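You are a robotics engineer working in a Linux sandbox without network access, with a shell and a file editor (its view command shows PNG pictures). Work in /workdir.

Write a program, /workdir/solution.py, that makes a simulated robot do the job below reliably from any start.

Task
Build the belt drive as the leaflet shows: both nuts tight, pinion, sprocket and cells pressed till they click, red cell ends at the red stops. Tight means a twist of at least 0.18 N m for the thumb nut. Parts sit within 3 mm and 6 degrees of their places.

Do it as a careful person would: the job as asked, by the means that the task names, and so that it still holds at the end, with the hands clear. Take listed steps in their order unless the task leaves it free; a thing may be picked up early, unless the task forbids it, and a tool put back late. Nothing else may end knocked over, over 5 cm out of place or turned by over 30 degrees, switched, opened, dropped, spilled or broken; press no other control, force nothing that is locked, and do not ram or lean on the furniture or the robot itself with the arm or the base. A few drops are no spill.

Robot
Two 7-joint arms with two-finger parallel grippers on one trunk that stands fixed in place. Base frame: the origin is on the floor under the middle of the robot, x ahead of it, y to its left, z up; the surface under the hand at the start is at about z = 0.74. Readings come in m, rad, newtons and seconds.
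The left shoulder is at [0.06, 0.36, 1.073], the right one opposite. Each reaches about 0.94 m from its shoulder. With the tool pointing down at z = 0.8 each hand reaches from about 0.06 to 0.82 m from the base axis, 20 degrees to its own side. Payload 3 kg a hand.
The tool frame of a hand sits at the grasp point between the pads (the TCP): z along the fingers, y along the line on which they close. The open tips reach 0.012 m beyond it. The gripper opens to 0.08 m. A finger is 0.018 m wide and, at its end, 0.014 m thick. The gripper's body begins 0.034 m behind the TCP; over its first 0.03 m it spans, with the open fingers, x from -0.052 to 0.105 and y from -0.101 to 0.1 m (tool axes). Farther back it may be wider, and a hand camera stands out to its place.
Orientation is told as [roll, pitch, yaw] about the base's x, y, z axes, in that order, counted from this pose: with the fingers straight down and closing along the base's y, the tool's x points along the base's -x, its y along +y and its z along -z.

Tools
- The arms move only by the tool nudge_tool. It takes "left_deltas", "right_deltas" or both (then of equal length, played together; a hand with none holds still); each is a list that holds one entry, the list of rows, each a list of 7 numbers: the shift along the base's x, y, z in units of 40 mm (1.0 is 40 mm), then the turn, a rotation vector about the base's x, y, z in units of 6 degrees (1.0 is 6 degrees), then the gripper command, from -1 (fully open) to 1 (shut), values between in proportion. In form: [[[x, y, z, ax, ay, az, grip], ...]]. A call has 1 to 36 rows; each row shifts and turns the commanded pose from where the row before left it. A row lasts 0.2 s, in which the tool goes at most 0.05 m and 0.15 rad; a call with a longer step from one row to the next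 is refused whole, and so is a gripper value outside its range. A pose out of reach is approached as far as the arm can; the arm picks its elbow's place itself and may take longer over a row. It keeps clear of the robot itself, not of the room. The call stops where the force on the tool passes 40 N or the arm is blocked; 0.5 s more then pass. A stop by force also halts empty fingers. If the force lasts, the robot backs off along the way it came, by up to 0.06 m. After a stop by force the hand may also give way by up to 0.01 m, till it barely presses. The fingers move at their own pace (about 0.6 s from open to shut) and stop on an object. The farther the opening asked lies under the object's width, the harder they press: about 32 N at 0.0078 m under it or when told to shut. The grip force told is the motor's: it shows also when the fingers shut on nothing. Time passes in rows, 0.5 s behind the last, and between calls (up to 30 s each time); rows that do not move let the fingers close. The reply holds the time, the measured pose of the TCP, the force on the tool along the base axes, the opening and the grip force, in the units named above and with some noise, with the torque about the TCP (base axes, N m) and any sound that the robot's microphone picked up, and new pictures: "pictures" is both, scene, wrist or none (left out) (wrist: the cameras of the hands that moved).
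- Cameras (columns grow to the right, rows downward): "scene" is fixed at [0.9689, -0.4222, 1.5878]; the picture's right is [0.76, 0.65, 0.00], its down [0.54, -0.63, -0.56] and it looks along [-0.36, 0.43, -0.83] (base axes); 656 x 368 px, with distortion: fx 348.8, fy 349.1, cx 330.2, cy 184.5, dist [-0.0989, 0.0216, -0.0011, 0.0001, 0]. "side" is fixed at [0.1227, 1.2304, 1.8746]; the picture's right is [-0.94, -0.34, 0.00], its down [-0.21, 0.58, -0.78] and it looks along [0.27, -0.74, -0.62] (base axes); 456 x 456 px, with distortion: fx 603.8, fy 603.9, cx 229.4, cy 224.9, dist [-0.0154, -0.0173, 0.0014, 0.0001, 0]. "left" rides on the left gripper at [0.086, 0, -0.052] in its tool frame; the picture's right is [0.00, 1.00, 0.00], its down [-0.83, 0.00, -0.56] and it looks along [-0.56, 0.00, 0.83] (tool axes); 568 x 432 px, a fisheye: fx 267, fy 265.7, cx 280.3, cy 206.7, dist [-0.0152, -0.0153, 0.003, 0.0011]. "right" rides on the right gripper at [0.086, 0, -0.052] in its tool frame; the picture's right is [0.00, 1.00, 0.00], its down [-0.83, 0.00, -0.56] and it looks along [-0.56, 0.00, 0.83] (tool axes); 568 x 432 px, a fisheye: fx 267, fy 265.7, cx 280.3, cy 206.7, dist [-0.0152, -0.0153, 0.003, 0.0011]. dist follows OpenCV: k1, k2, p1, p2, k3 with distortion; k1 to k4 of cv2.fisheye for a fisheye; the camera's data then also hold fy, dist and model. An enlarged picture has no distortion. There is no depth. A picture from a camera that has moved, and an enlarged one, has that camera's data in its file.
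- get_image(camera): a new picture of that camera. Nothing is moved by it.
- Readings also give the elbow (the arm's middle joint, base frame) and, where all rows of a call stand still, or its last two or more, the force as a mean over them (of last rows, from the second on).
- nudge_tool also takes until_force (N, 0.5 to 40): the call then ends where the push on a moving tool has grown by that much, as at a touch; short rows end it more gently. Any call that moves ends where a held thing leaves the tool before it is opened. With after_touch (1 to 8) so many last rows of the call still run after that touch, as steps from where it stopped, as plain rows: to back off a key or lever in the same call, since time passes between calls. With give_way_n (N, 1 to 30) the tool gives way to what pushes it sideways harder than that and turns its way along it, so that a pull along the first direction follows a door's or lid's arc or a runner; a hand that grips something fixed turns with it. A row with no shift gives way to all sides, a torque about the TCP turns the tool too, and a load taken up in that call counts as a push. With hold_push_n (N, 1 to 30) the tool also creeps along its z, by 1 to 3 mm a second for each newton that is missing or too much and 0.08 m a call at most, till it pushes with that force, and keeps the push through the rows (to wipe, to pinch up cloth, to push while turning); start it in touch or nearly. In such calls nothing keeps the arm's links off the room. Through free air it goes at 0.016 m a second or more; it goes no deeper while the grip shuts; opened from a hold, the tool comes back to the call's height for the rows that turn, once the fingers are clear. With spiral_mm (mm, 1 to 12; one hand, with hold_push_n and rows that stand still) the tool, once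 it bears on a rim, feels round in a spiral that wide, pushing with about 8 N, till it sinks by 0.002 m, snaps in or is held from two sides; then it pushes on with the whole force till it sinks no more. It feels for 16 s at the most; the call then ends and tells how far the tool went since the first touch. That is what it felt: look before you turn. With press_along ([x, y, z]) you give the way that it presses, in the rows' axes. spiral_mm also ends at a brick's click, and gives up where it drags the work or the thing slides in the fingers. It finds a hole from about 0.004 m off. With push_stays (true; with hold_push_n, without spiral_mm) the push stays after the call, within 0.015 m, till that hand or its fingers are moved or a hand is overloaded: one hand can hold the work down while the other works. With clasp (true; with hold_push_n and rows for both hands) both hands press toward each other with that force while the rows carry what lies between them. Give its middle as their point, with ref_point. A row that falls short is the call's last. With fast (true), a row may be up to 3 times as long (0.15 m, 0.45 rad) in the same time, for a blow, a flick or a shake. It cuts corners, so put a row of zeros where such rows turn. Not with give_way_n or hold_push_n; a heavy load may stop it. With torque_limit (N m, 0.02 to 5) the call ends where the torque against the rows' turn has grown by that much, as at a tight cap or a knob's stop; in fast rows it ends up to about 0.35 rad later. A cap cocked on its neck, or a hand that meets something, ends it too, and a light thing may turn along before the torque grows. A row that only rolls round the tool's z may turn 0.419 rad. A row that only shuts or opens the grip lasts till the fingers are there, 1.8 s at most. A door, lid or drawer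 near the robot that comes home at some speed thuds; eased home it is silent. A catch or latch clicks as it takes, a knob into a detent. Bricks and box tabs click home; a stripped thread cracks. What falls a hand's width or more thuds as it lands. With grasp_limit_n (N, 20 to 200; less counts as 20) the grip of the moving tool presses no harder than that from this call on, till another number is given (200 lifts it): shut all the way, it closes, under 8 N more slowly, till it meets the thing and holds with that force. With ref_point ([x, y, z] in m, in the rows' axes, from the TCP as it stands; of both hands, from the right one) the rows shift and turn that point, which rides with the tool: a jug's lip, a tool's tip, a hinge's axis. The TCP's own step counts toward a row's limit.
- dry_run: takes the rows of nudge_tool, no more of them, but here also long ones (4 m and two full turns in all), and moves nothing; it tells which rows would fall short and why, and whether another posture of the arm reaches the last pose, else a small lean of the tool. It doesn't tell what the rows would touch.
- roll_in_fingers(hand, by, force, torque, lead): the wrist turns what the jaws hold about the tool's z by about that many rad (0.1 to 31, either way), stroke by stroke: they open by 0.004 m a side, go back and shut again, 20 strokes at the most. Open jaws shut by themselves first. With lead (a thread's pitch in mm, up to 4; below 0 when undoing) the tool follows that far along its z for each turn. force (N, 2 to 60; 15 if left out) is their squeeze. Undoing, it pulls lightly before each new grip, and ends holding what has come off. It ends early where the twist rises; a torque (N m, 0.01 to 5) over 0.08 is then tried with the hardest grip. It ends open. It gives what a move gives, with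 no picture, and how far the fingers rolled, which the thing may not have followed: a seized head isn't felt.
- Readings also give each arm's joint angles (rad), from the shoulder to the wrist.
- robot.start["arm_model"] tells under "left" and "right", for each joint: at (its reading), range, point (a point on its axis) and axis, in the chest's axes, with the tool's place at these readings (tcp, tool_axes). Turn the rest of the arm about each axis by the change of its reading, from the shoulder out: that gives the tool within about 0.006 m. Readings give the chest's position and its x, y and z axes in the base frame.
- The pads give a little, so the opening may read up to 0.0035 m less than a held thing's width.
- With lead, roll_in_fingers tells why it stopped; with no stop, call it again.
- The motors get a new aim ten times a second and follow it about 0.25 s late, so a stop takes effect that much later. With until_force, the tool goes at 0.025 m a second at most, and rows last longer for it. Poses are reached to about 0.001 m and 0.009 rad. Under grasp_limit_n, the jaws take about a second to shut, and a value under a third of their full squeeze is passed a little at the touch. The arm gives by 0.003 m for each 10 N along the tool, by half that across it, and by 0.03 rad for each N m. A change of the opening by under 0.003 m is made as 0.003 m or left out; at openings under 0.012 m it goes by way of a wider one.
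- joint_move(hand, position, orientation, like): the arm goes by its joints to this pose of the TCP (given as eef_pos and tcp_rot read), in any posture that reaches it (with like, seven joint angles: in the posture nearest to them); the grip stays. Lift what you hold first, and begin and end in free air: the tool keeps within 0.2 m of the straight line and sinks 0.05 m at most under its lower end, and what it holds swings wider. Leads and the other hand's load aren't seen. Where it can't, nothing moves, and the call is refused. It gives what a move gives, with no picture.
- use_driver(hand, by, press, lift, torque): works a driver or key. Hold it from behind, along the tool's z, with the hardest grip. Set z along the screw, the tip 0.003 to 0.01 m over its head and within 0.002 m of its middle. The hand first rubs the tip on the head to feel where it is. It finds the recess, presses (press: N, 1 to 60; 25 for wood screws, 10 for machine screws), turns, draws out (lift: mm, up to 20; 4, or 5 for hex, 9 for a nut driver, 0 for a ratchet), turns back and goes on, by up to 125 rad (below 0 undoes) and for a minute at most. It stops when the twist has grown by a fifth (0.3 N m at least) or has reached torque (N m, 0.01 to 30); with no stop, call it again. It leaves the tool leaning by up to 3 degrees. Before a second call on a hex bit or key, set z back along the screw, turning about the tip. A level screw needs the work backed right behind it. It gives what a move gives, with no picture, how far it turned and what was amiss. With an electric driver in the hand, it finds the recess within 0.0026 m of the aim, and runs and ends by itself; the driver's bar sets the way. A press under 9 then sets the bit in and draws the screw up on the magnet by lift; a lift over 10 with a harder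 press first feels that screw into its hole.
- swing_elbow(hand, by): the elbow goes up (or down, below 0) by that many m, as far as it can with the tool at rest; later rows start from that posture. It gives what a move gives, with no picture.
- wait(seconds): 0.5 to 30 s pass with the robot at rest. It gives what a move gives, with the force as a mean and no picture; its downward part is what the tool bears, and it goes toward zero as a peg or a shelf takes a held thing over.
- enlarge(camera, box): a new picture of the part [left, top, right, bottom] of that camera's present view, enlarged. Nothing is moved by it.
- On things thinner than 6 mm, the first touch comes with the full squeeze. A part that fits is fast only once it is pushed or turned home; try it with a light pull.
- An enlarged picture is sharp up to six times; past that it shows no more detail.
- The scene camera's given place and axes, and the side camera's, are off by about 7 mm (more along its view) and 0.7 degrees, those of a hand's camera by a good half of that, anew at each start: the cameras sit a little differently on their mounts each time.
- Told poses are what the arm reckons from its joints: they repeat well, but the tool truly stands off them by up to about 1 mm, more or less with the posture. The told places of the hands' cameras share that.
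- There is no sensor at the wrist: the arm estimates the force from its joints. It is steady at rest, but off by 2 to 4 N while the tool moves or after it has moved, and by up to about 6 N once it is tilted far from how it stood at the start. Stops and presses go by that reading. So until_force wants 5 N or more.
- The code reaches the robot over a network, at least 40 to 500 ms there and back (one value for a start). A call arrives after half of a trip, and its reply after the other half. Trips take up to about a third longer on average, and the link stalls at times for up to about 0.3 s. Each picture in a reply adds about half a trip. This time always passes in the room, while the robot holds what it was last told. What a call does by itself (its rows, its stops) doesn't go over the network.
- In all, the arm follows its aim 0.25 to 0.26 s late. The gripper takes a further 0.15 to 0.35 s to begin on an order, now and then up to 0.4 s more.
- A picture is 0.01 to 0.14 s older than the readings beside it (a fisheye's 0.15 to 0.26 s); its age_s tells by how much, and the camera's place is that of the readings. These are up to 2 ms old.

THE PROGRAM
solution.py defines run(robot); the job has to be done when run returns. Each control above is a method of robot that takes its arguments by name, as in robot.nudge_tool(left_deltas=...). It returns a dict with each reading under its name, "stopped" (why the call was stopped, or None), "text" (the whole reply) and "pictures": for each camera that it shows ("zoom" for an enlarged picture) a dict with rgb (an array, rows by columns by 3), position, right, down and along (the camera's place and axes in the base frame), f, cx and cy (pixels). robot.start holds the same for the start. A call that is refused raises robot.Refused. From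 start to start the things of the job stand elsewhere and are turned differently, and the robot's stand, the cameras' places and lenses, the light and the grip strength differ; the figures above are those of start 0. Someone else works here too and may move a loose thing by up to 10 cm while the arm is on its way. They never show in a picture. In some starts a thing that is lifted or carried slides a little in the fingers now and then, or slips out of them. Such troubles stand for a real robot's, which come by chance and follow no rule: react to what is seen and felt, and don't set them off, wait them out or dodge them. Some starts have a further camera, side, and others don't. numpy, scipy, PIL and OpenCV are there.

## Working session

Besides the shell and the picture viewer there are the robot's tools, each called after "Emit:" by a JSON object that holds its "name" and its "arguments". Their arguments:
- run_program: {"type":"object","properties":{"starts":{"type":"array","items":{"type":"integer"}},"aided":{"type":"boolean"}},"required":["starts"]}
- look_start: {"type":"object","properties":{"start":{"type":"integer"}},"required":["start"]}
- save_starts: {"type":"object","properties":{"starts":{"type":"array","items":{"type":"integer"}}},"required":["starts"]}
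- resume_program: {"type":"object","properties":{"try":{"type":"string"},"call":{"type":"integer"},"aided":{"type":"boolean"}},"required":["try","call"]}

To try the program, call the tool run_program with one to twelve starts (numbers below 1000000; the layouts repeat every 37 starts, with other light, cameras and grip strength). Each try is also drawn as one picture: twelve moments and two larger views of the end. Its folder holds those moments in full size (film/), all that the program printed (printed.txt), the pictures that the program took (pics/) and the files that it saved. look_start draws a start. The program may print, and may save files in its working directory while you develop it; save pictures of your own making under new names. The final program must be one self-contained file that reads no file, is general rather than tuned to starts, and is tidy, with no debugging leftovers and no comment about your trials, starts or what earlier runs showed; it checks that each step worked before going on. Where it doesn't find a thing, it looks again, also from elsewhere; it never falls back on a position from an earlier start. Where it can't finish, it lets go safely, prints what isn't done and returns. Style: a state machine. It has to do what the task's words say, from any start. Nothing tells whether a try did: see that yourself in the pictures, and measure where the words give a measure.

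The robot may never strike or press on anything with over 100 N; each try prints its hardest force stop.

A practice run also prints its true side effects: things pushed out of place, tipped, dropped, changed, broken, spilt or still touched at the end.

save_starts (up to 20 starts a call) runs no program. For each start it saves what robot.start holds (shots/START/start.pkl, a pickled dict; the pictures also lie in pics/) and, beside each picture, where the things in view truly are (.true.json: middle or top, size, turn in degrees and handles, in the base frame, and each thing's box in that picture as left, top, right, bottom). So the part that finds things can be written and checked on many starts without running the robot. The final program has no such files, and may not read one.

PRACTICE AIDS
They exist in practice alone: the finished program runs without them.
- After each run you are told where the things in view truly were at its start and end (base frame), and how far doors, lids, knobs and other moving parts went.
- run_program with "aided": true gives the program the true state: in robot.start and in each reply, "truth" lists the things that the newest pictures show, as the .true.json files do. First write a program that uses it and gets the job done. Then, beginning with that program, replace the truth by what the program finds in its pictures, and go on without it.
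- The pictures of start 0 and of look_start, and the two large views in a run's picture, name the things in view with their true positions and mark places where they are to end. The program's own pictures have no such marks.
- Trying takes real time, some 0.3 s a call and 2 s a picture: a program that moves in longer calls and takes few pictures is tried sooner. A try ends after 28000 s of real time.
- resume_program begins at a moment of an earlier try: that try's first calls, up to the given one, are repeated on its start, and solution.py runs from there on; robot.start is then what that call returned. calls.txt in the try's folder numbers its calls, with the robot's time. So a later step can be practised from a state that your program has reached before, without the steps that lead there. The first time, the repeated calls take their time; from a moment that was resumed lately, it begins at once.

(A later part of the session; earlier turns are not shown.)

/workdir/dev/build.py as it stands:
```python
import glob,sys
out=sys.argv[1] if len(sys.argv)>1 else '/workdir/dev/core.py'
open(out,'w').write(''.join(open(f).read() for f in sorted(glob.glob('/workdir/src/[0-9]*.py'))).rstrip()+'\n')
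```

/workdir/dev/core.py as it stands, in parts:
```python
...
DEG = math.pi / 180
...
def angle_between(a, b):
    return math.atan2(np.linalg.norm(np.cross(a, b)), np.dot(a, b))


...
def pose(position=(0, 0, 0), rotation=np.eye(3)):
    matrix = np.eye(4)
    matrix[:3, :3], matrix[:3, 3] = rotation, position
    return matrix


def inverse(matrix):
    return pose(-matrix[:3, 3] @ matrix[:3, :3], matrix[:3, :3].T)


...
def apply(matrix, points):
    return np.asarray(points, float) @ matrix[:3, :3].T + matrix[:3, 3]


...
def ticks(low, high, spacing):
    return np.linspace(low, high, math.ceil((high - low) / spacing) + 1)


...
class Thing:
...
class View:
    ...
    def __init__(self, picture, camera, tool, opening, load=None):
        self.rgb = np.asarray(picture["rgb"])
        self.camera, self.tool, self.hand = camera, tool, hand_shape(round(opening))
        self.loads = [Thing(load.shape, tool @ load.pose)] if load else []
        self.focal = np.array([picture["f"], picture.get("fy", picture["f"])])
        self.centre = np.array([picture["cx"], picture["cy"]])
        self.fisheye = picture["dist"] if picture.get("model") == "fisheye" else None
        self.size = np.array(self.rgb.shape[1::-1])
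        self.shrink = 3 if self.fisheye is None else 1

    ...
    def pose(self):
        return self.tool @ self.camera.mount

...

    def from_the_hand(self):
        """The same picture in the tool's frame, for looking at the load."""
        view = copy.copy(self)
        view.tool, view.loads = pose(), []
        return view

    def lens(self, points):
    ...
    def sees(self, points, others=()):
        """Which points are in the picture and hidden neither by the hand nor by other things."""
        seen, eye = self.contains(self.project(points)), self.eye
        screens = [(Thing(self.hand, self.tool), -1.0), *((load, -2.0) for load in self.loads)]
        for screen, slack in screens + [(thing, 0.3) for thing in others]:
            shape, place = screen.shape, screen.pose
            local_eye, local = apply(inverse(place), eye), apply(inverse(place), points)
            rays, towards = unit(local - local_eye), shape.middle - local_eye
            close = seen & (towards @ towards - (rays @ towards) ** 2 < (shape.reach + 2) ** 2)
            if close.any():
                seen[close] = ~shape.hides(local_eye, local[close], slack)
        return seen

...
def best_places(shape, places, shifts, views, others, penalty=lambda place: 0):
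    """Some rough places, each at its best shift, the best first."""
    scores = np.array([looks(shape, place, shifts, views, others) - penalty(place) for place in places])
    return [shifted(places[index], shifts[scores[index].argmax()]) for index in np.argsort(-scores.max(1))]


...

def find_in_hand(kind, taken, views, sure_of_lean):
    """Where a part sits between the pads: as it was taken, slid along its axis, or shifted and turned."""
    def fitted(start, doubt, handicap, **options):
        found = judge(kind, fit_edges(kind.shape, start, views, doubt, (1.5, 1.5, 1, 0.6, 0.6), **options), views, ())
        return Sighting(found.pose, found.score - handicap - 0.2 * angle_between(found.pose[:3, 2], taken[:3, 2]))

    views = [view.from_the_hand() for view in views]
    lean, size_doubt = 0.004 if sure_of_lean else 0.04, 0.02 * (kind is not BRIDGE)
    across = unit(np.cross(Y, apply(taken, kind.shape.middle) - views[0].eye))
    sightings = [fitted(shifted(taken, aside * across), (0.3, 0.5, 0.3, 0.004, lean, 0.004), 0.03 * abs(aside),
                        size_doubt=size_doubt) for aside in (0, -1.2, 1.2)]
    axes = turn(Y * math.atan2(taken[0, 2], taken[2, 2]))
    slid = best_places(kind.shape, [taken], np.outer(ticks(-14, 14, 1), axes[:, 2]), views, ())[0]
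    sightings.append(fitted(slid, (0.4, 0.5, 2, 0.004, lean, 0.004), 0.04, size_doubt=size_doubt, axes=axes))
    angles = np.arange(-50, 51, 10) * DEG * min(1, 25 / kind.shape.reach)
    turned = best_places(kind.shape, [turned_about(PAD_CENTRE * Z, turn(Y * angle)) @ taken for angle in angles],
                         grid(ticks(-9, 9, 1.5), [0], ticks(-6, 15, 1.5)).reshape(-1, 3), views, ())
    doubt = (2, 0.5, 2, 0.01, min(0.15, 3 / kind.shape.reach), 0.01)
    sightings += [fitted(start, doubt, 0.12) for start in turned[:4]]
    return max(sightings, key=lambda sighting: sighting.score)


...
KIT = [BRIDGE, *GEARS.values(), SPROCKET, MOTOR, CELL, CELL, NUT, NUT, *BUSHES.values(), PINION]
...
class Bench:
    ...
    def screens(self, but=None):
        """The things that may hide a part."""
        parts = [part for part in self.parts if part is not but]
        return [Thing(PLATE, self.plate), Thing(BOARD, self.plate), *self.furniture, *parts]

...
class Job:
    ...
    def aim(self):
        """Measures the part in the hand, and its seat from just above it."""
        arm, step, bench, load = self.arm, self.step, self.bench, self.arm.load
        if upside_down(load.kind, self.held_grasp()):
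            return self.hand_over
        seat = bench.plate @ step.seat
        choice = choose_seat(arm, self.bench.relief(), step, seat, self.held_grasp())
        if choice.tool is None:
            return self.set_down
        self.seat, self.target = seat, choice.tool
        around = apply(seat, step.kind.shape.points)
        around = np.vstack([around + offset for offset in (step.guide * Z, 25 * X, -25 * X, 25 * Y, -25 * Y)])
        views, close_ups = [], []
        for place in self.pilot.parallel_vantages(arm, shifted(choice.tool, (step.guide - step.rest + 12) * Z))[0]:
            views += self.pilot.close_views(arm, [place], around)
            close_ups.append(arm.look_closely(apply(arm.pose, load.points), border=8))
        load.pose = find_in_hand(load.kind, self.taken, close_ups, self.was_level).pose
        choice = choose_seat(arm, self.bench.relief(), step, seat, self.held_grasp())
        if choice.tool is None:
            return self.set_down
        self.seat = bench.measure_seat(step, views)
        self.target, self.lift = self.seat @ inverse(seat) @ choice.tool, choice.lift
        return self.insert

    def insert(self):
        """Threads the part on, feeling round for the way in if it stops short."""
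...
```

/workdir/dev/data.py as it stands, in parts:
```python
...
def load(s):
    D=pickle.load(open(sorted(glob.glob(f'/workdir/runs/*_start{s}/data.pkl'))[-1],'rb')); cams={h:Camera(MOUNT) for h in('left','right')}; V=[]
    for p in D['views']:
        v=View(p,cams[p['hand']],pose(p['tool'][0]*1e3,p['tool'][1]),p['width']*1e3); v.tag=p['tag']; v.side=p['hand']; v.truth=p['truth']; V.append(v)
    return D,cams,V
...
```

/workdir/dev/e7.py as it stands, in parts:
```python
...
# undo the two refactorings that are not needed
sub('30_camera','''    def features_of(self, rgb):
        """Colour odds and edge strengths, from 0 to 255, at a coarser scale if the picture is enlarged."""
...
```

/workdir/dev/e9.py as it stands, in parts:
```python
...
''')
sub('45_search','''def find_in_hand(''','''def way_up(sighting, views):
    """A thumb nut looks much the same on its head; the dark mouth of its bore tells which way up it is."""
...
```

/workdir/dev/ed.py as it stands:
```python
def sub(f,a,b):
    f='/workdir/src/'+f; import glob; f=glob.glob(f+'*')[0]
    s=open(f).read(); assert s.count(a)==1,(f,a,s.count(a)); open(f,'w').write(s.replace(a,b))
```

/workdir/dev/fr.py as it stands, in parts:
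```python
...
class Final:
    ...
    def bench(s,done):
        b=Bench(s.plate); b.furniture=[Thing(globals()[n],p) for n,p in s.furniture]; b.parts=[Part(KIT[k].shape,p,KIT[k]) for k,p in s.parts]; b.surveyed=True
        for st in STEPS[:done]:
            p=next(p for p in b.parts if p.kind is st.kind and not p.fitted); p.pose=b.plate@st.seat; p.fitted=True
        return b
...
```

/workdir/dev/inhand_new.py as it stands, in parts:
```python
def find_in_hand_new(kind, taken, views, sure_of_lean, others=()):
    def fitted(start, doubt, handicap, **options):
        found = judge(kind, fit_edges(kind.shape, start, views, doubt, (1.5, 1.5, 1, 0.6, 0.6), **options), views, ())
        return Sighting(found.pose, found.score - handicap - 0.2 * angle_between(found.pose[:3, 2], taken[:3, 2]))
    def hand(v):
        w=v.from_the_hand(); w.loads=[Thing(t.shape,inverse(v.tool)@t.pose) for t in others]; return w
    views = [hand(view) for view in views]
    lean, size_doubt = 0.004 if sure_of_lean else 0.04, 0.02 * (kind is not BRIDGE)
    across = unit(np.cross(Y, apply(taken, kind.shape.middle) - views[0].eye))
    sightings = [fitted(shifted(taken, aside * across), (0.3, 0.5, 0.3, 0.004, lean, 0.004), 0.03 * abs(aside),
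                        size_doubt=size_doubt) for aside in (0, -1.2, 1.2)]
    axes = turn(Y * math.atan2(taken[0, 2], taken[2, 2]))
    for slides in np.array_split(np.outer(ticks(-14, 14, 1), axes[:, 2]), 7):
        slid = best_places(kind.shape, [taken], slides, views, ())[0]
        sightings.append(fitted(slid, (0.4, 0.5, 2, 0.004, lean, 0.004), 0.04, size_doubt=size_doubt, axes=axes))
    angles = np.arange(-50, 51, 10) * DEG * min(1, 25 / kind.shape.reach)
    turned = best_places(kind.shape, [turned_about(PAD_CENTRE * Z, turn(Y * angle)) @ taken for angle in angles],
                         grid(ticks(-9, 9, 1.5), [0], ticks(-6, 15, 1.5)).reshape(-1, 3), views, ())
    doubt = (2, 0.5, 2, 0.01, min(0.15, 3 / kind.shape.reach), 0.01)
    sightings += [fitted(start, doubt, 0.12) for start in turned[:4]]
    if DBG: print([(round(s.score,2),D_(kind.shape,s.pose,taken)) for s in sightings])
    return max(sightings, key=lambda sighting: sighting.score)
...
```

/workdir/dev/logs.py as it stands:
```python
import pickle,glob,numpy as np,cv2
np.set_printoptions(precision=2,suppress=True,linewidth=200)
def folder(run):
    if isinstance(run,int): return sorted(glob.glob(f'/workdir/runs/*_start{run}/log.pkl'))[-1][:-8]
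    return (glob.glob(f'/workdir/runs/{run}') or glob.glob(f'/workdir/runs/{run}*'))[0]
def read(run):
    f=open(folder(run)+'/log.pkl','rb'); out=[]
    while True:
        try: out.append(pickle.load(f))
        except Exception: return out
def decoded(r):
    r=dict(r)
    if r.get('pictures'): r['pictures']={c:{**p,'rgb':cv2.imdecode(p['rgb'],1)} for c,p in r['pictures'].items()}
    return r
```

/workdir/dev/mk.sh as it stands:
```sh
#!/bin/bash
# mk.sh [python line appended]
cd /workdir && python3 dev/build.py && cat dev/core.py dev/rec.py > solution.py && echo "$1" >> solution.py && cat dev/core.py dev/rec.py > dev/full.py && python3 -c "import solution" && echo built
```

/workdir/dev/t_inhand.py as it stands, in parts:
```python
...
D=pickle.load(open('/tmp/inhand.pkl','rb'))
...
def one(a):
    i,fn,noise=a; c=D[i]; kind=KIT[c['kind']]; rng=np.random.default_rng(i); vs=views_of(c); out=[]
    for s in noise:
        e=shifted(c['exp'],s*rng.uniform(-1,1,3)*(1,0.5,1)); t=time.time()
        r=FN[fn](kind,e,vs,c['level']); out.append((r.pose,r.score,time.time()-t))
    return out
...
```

```bash
cd /workdir/dev; time timeout 560 python3 t_inhand3.py new > /tmp/ih_new.txt 2>&1; cat /tmp/ih_new.txt; grep -c Done /tmp/smoke3.txt; grep -E "!!!|Trouble|Not done" /tmp/smoke3.txt
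```

```text
15 cell slid (5.7,0.3,-2.7) err (0.6,-0.4,-0.7) (-2.9,0.0,-7.0) ang 3 20
31 cell slid (2.8,-0.1,-2.8) err (3.7,-0.3,-1.4) (3.2,-0.3,-1.1) ang 0 0
37 white gear slid (0.7,-1.3,-2.9) err (1.3,-1.4,-2.1) (0.9,-1.4,-1.8) ang 0 0
43 thumb nut slid (1.0,-0.4,5.7) err (1.0,-0.3,0.1) (0.1,-0.3,0.8) ang 0 0
46 cell slid (3.4,-1.1,-0.5) err (2.7,-1.1,-1.4) (2.0,-1.1,-0.9) ang 1 1
76 cell slid (-0.4,1.0,2.9) err (-1.1,0.8,1.8) (-1.7,0.8,2.3) ang 0 0
85 yellow gear slid (-1.6,0.6,2.6) err (-1.7,1.0,2.5) (-1.3,1.0,2.3) ang 0 0
106 cell slid (9.5,-0.2,1.3) err (-1.0,-0.4,1.3) (-2.0,-0.4,2.1) ang 1 1
190 yellow gear slid (-1.9,-0.1,5.4) err (-1.9,-0.4,1.7) (-3.5,-0.4,2.8) ang 0 0
217 white gear slid (-2.2,-0.1,5.1) err (-2.2,-0.4,1.2) (-3.8,-0.4,2.5) ang 0 0
219 yellow gear slid (-2.1,-0.7,5.2) err (-2.0,-0.9,1.1) (-4.4,-0.9,3.0) ang 0 0
269 motor slid (0.9,0.8,3.2) err (-0.5,0.9,1.2) (-0.7,0.9,1.4) ang 1 1
272 yellow bush slid (3.6,-0.5,-0.3) err (3.3,-0.2,-0.7) (3.5,-0.2,-1.1) ang 0 1
282 cell slid (7.8,-0.2,-0.8) err (0.6,-0.4,-0.9) (1.6,-0.5,-1.6) ang 0 0
317 yellow gear slid (-1.4,-0.5,5.3) err (-1.4,-0.5,1.4) (-2.2,-0.5,2.1) ang 0 0
331 yellow gear slid (-1.4,-0.2,5.5) err (-1.4,-0.5,1.1) (-0.9,-0.5,0.7) ang 0 0
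373 yellow gear slid (-1.2,1.1,5.2) err (-1.2,1.3,1.0) (-0.2,1.3,0.1) ang 0 0
387 yellow gear slid (-0.7,-0.5,5.2) err (-0.7,-0.9,1.0) (-1.6,-0.9,1.7) ang 0 0
401 yellow gear slid (-0.8,0.9,4.0) err (-0.7,0.5,4.3) (-2.8,0.2,2.5) ang 0 0
442 white gear slid (-0.6,-0.3,5.3) err (-0.6,-0.7,1.2) (0.0,-0.7,0.7) ang 0 0
cell         bias (0.7,-0.1,0.4) sd (0.7,0.5,0.5) noisy sd (0.9,0.5,0.7) ang>3: [4 4]
motor        bias (0.5,-0.3,-0.1) sd (0.4,0.5,0.4) noisy sd (0.6,0.5,0.6) ang>3: [0 0]
pinion       bias (0.3,-0.2,0.4) sd (0.6,0.4,0.5) noisy sd (1.0,0.4,0.6) ang>3: [0 0]
white bush   bias (0.5,-0.1,0.4) sd (0.7,0.5,0.5) noisy sd (0.9,0.5,0.6) ang>3: [0 0]
yellow bush  bias (0.2,-0.2,0.3) sd (0.7,0.4,0.4) noisy sd (1.0,0.4,0.7) ang>3: [0 0]
blue bush    bias (0.3,-0.3,0.4) sd (0.5,0.5,0.5) noisy sd (0.7,0.5,0.7) ang>3: [0 0]
white gear   bias (-0.7,-0.0,0.8) sd (1.2,0.5,0.8) noisy sd (1.2,0.5,0.7) ang>3: [4 3]
yellow gear  bias (-0.7,-0.1,0.8) sd (0.8,0.7,0.6) noisy sd (1.0,0.7,0.7) ang>3: [1 1]
blue gear    bias (0.2,-0.1,0.4) sd (0.5,0.5,0.5) noisy sd (0.8,0.5,0.7) ang>3: [2 3]
bridge       bias (0.1,-0.2,0.4) sd (0.5,0.4,0.5) noisy sd (0.6,0.4,0.5) ang>3: [0 0]
thumb nut    bias (-0.1,-0.2,0.5) sd (0.5,0.5,0.4) noisy sd (0.8,0.5,0.7) ang>3: [0 0]
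sprocket     bias (0.3,0.0,0.2) sd (0.7,0.6,0.5) noisy sd (0.9,0.6,0.7) ang>3: [1 1]
3 big
112 cell (2.3,0.6,0.1) (3.2,0.6,-0.5) a1/1
218 white gear (-3.8,-0.7,2.9) (-1.6,-0.6,1.8) a21/0
288 white gear (-2.3,0.8,0.7) (-2.9,0.8,1.2) a0/0
time 0.5569115575909872
14
real	4m20.354s
user	8m32.961s
sys	0m0.758s
```

```bash
cd /workdir/dev; cat > /tmp/t1.py <<'E'
import sys; sys.path.insert(0,'/workdir/dev')
from t_inhand import *
for i in (15,31,218,401,272,112):
    c=D[i]; kind=KIT[c['kind']]; m=kind.shape.middle; t=apply(inverse(c['tool']),1e3*np.array(c['truth']['centre']))
    for fn in('old','new'):
        r=one((i,fn,(0,1.3))); print(i,c['run'],kind.name,fn,[(F_(t-apply(o[0],m)),round(o[1],2),round(angle_between(o[0][:3,2],c['exp'][:3,2])/DEG)) for o in r], c['truth']['tilt'])
E
timeout 200 python3 /tmp/t1.py
```

```text
15 023_start157 cell old [('(0.6,-0.4,-0.7)', np.float64(0.83), 3), ('(-2.9,0.0,-7.0)', np.float64(0.77), 20)] 135
15 023_start157 cell new [('(0.6,-0.4,-0.7)', np.float64(0.83), 3), ('(-2.9,0.0,-7.0)', np.float64(0.77), 20)] 135
31 023_start164 cell old [('(3.7,-0.3,-1.4)', np.float64(0.78), 0), ('(3.2,-0.3,-1.1)', np.float64(0.76), 0)] 14
31 023_start164 cell new [('(3.7,-0.3,-1.4)', np.float64(0.78), 0), ('(3.2,-0.3,-1.1)', np.float64(0.76), 0)] 14
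218 026_start195 white gear old [('(-3.8,-0.7,2.9)', np.float64(0.39), 21), ('(-1.6,-0.6,1.8)', np.float64(0.38), 0)] 18
218 026_start195 white gear new [('(-3.8,-0.7,2.9)', np.float64(0.39), 21), ('(-1.6,-0.6,1.8)', np.float64(0.38), 0)] 18
401 027_start243 yellow gear old [('(-0.7,0.5,4.3)', np.float64(0.64), 0), ('(-2.8,0.2,2.5)', np.float64(0.64), 0)] 1
401 027_start243 yellow gear new [('(-0.7,0.5,4.3)', np.float64(0.64), 0), ('(-2.8,0.2,2.5)', np.float64(0.64), 0)] 1
272 026_start201 yellow bush old [('(3.3,-0.2,-0.7)', np.float64(0.89), 0), ('(3.5,-0.2,-1.1)', np.float64(0.88), 1)] 178
272 026_start201 yellow bush new [('(3.3,-0.2,-0.7)', np.float64(0.89), 0), ('(3.5,-0.2,-1.1)', np.float64(0.88), 1)] 178
112 024_start172 cell old [('(2.3,0.6,0.1)', np.float64(0.75), 1), ('(3.2,0.6,-0.5)', np.float64(0.76), 1)] 82
112 024_start172 cell new [('(2.3,0.6,0.1)', np.float64(0.75), 1), ('(3.2,0.6,-0.5)', np.float64(0.76), 1)] 82
```

```bash
cd /workdir/dev; cat ed.py; cat > /tmp/e.py <<'E'
import sys; sys.path.insert(0,'/workdir/dev')
from ed import sub
sub('30_camera','''    def from_the_hand(self):
        """The same picture in the tool's frame, for looking at the load."""
        view = copy.copy(self)
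        view.tool, view.loads = pose(), []
        return view
''','''    def from_the_hand(self, others):
        """The same picture in the tool's frame, for looking at the load past other things."""
        view = copy.copy(self)
        view.tool, view.screens = pose(), [Thing(thing.shape, inverse(self.tool) @ thing.pose) for thing in others]
        return view
''')
sub('30_camera','self.loads = [Thing(load.shape, tool @ load.pose)] if load else []','self.screens = [Thing(load.shape, tool @ load.pose)] if load else []')
sub('30_camera','*((load, -2.0) for load in self.loads)]','*((thing, -2.0) for thing in self.screens)]')
sub('45_search','def find_in_hand(kind, taken, views, sure_of_lean):','def find_in_hand(kind, taken, views, sure_of_lean, others=()):')
sub('45_search','view.from_the_hand() for','view.from_the_hand(others) for')
sub('45_search','''    slid = best_places(kind.shape, [taken], np.outer(ticks(-14, 14, 1), axes[:, 2]), views, ())[0]
    sightings.append(fitted(slid, (0.4, 0.5, 2, 0.004, lean, 0.004), 0.04, size_doubt=size_doubt, axes=axes))
''','''    for slides in np.array_split(np.outer(ticks(-14, 14, 1), axes[:, 2]), 7):
        slid = best_places(kind.shape, [taken], slides, views, ())[0]
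        sightings.append(fitted(slid, (0.4, 0.5, 2, 0.004, lean, 0.004), 0.04, size_doubt=size_doubt, axes=axes))
''')
sub('70_job','find_in_hand(load.kind, self.taken, close_ups, self.was_level).pose','find_in_hand(load.kind, self.taken, close_ups, self.was_level, bench.screens()).pose')
E
python3 /tmp/e.py; cd /workdir; bash dev/mk.sh; cd dev; cat t_cases.py; grep -n "loads" ../src/*.py *.py | grep -v "^core\|^full\|^final\|json"
```

```text
def sub(f,a,b):
    f='/workdir/src/'+f; import glob; f=glob.glob(f+'*')[0]
    s=open(f).read(); assert s.count(a)==1,(f,a,s.count(a)); open(f,'w').write(s.replace(a,b))
built
from replay import *
import sys,re
cases={'nut260':(260,NUT,(58,10)),'nut268':(268,NUT,(48,70.6)),'nut264':(264,NUT,(5,7)),'bush268':(268,BUSHES['white'],(38,95.6)),'pin268':(268,PINION,(11,77.6)),'pin268b':(268,PINION,(17,77.6)),'spr265':(265,SPROCKET,(-21,-35)),'spr265b':(265,SPROCKET,(-12,-11)),'bri266':(266,BRIDGE,(52.6,-2)),'spr262':(262,SPROCKET,(-68,-87)),'spr262b':(262,SPROCKET,(-72,-84)),'yel259':(259,GEARS['yellow'],(94.7,-61.6)),'yel259b':(259,GEARS['yellow'],(86,-23)),'blue266':(266,GEARS['blue'],(84.6,-42)),'blue268':(268,GEARS['blue'],(-137,-65.5)),'wg262':(262,GEARS['white'],(2.3,11)),'wg260':(260,GEARS['white'],(5,9))}
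def case(name):
    n,K,xy=cases[name]; R=Run('029_start%d'%n); best=None
    for k in R.where('inspect'):
        j=R.job(k); p=j.plan.part
        if p.kind is K:
            d=np.linalg.norm(apply(inverse(j.bench.plate),p.middle)[:2]-xy)
            if best is None or d<best[0]-1.5: best=d,k
    job,vs=R.views(best[1]); p=job.plan.part; s=job.bench.find_again(p,vs); job.bench.put_down(p,s.pose); return job,p,s
if __name__=='__main__':
  for name in sys.argv[1:] or cases:
    job,p,s=case(name); t=time.time(); pl=plan_pick(job.arms,job.bench,p,job.step); t1=time.time()-t
    out='%s %.2f %s t%.0f'%(name,s.score,F_(apply(inverse(job.bench.plate),p.middle)),T_(p.pose))
    out+=' PICK %s'%(pl.arm and (pl.arm.name,round(pl.cost,1),pl.grasp.lean,F_(apply(pl.grasp.tool,7*Z)),'tilt%.0f'%(180-T_(pl.pick))),)+' %.1fs'%t1
    if pl.cost>25:
        t=time.time(); q=plan_push(job.arms,job.bench,p,job.step,[]); out+=' PUSH %s %.0fs'%(q.arm and (q.arm.name,round(q.cost,1),F_(q.push),q.grasp.width),time.time()-t)
    print(out,flush=True)
inhand_new.py:6:        w=v.from_the_hand(); w.loads=[Thing(t.shape,inverse(v.tool)@t.pose) for t in others]; return w
```

```bash
cd /workdir; cat > /tmp/e.py <<'E'
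import sys; sys.path.insert(0,'/workdir/dev')
from ed import sub
sub('00_head','''order: find a part, plan a grasp, pick it up, measure it in the hand, fit it, press or
tighten it, and check the result.  Lengths are in millimetres, angles in radians.
''','''order: find a part, plan a grasp, pick it up, measure it in the hand, fit it, press or
tighten it, and check the result.  A part that has been moved or has fallen is sought
again, and if need be pushed into the open, set down and taken anew, or passed to the
other hand.  Lengths are in millimetres, angles in radians.
''')
E
python3 /tmp/e.py; bash dev/mk.sh; awk 'length>120{print FILENAME": "FNR}' src/*.py; python3 -m pyflakes dev/core.py 2>&1 | head; python3 - <<'E'
import re,ast
s=open('/workdir/dev/core.py').read(); t=ast.parse(s)
names=set()
for n in ast.walk(t):
    if isinstance(n,(ast.FunctionDef,ast.ClassDef)): names.add(n.name)
    if isinstance(n,ast.Name) and isinstance(n.ctx,ast.Store): names.add(n.id)
    if isinstance(n,ast.Attribute) and isinstance(n.ctx,ast.Store): names.add(n.attr)
    if isinstance(n,ast.arg): names.add(n.arg)
print([n for n in names if len(re.findall(r'\b'+n+r'\b',s))<2])
E
cd dev; (timeout 300 python3 smoke.py 29 > /tmp/smoke29.txt 2>&1 &); timeout 300 python3 smoke.py 12 > /tmp/smoke12.txt 2>&1; sleep 8; for f in /tmp/smoke12.txt /tmp/smoke29.txt; do grep -c Done $f; grep -E '!!!|Trouble|Not done|Error' $f; tail -1 $f; done
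```

```text
built
python3.13: No module named pyflakes
[]
14
!!! reach (538.8,273.5,841.0) 401 166
!!! reach (543.5,273.7,841.0) 396 179
!!! reach (548.1,274.0,841.0) 394 -166
739.7999999999998 564 28.901846828
14
!!! reach (594.0,227.3,841.0) 423 174
!!! reach (598.4,231.3,841.0) 424 -170
726.1999999999999 552 23.708446795
```

```bash
grep -B8 -A6 '!!!' /tmp/smoke12.txt | cut -c1-150; echo; grep -B8 -A6 '!!!' /tmp/smoke29.txt | cut -c1-150; grep -c '!!!' /tmp/smoke3.txt
```

```text
[113] choose_part t168
      plan left cost 17.8 lean -45 skew 0 tilt 44 st 364
[113] inspect t168
      seen motor 0.90 at (-170.6,178.1,-6.9) tilt 88.6 moved (0.0,0.0,0.0)
      plan left cost 16.8 lean -45 skew 0 tilt 44 st 364
[120] pick_up t182
[125] aim t190
[125] set_down t190
!!! reach (538.8,273.5,841.0) 401 166
!!! reach (543.5,273.7,841.0) 396 179
!!! reach (548.1,274.0,841.0) 394 -166
[130] choose_part t203
      plan left cost 2.6 lean 0 skew 0 tilt 0 st 446
[130] inspect t203
      seen motor 0.90 at (-80.0,180.0,9.5) tilt 0.0 moved (0.0,0.0,0.0)
      plan left cost 1.6 lean 0 skew 0 tilt 0 st 446
[136] pick_up t211

[101] choose_part t143
      plan left cost 17.8 lean -45 skew 0 tilt 43 st 434
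[101] inspect t143
      seen motor 0.90 at (-166.7,78.2,-6.7) tilt 88.1 moved (0.0,0.0,0.0)
      plan left cost 17.8 lean -45 skew 0 tilt 43 st 434
[108] pick_up t158
[113] aim t171
[113] set_down t171
!!! reach (594.0,227.3,841.0) 423 174
!!! reach (598.4,231.3,841.0) 424 -170
[118] choose_part t184
      plan left cost 2.5 lean 0 skew 0 tilt 0 st 497
[118] inspect t184
      seen motor 0.90 at (-80.0,160.0,9.5) tilt 0.0 moved (0.0,0.0,0.0)
      plan left cost 1.5 lean 0 skew 0 tilt 0 st 497
[124] pick_up t190
0
```

```bash
cd /workdir; python3 dev/build.py solution.py; cp solution.py dev/final_c.py; rm -rf /tmp/src_c; cp -r src /tmp/src_c; python3 -c "import solution; print(solution.run)"; wc solution.py; grep -n "pickle\|open(" solution.py; df -h /workdir | tail -1
```

```text
<function run at 0x7f807e3bd800>
  2298  13273 110981 solution.py
/dev/vda        252G   11G   71G  13% /
```

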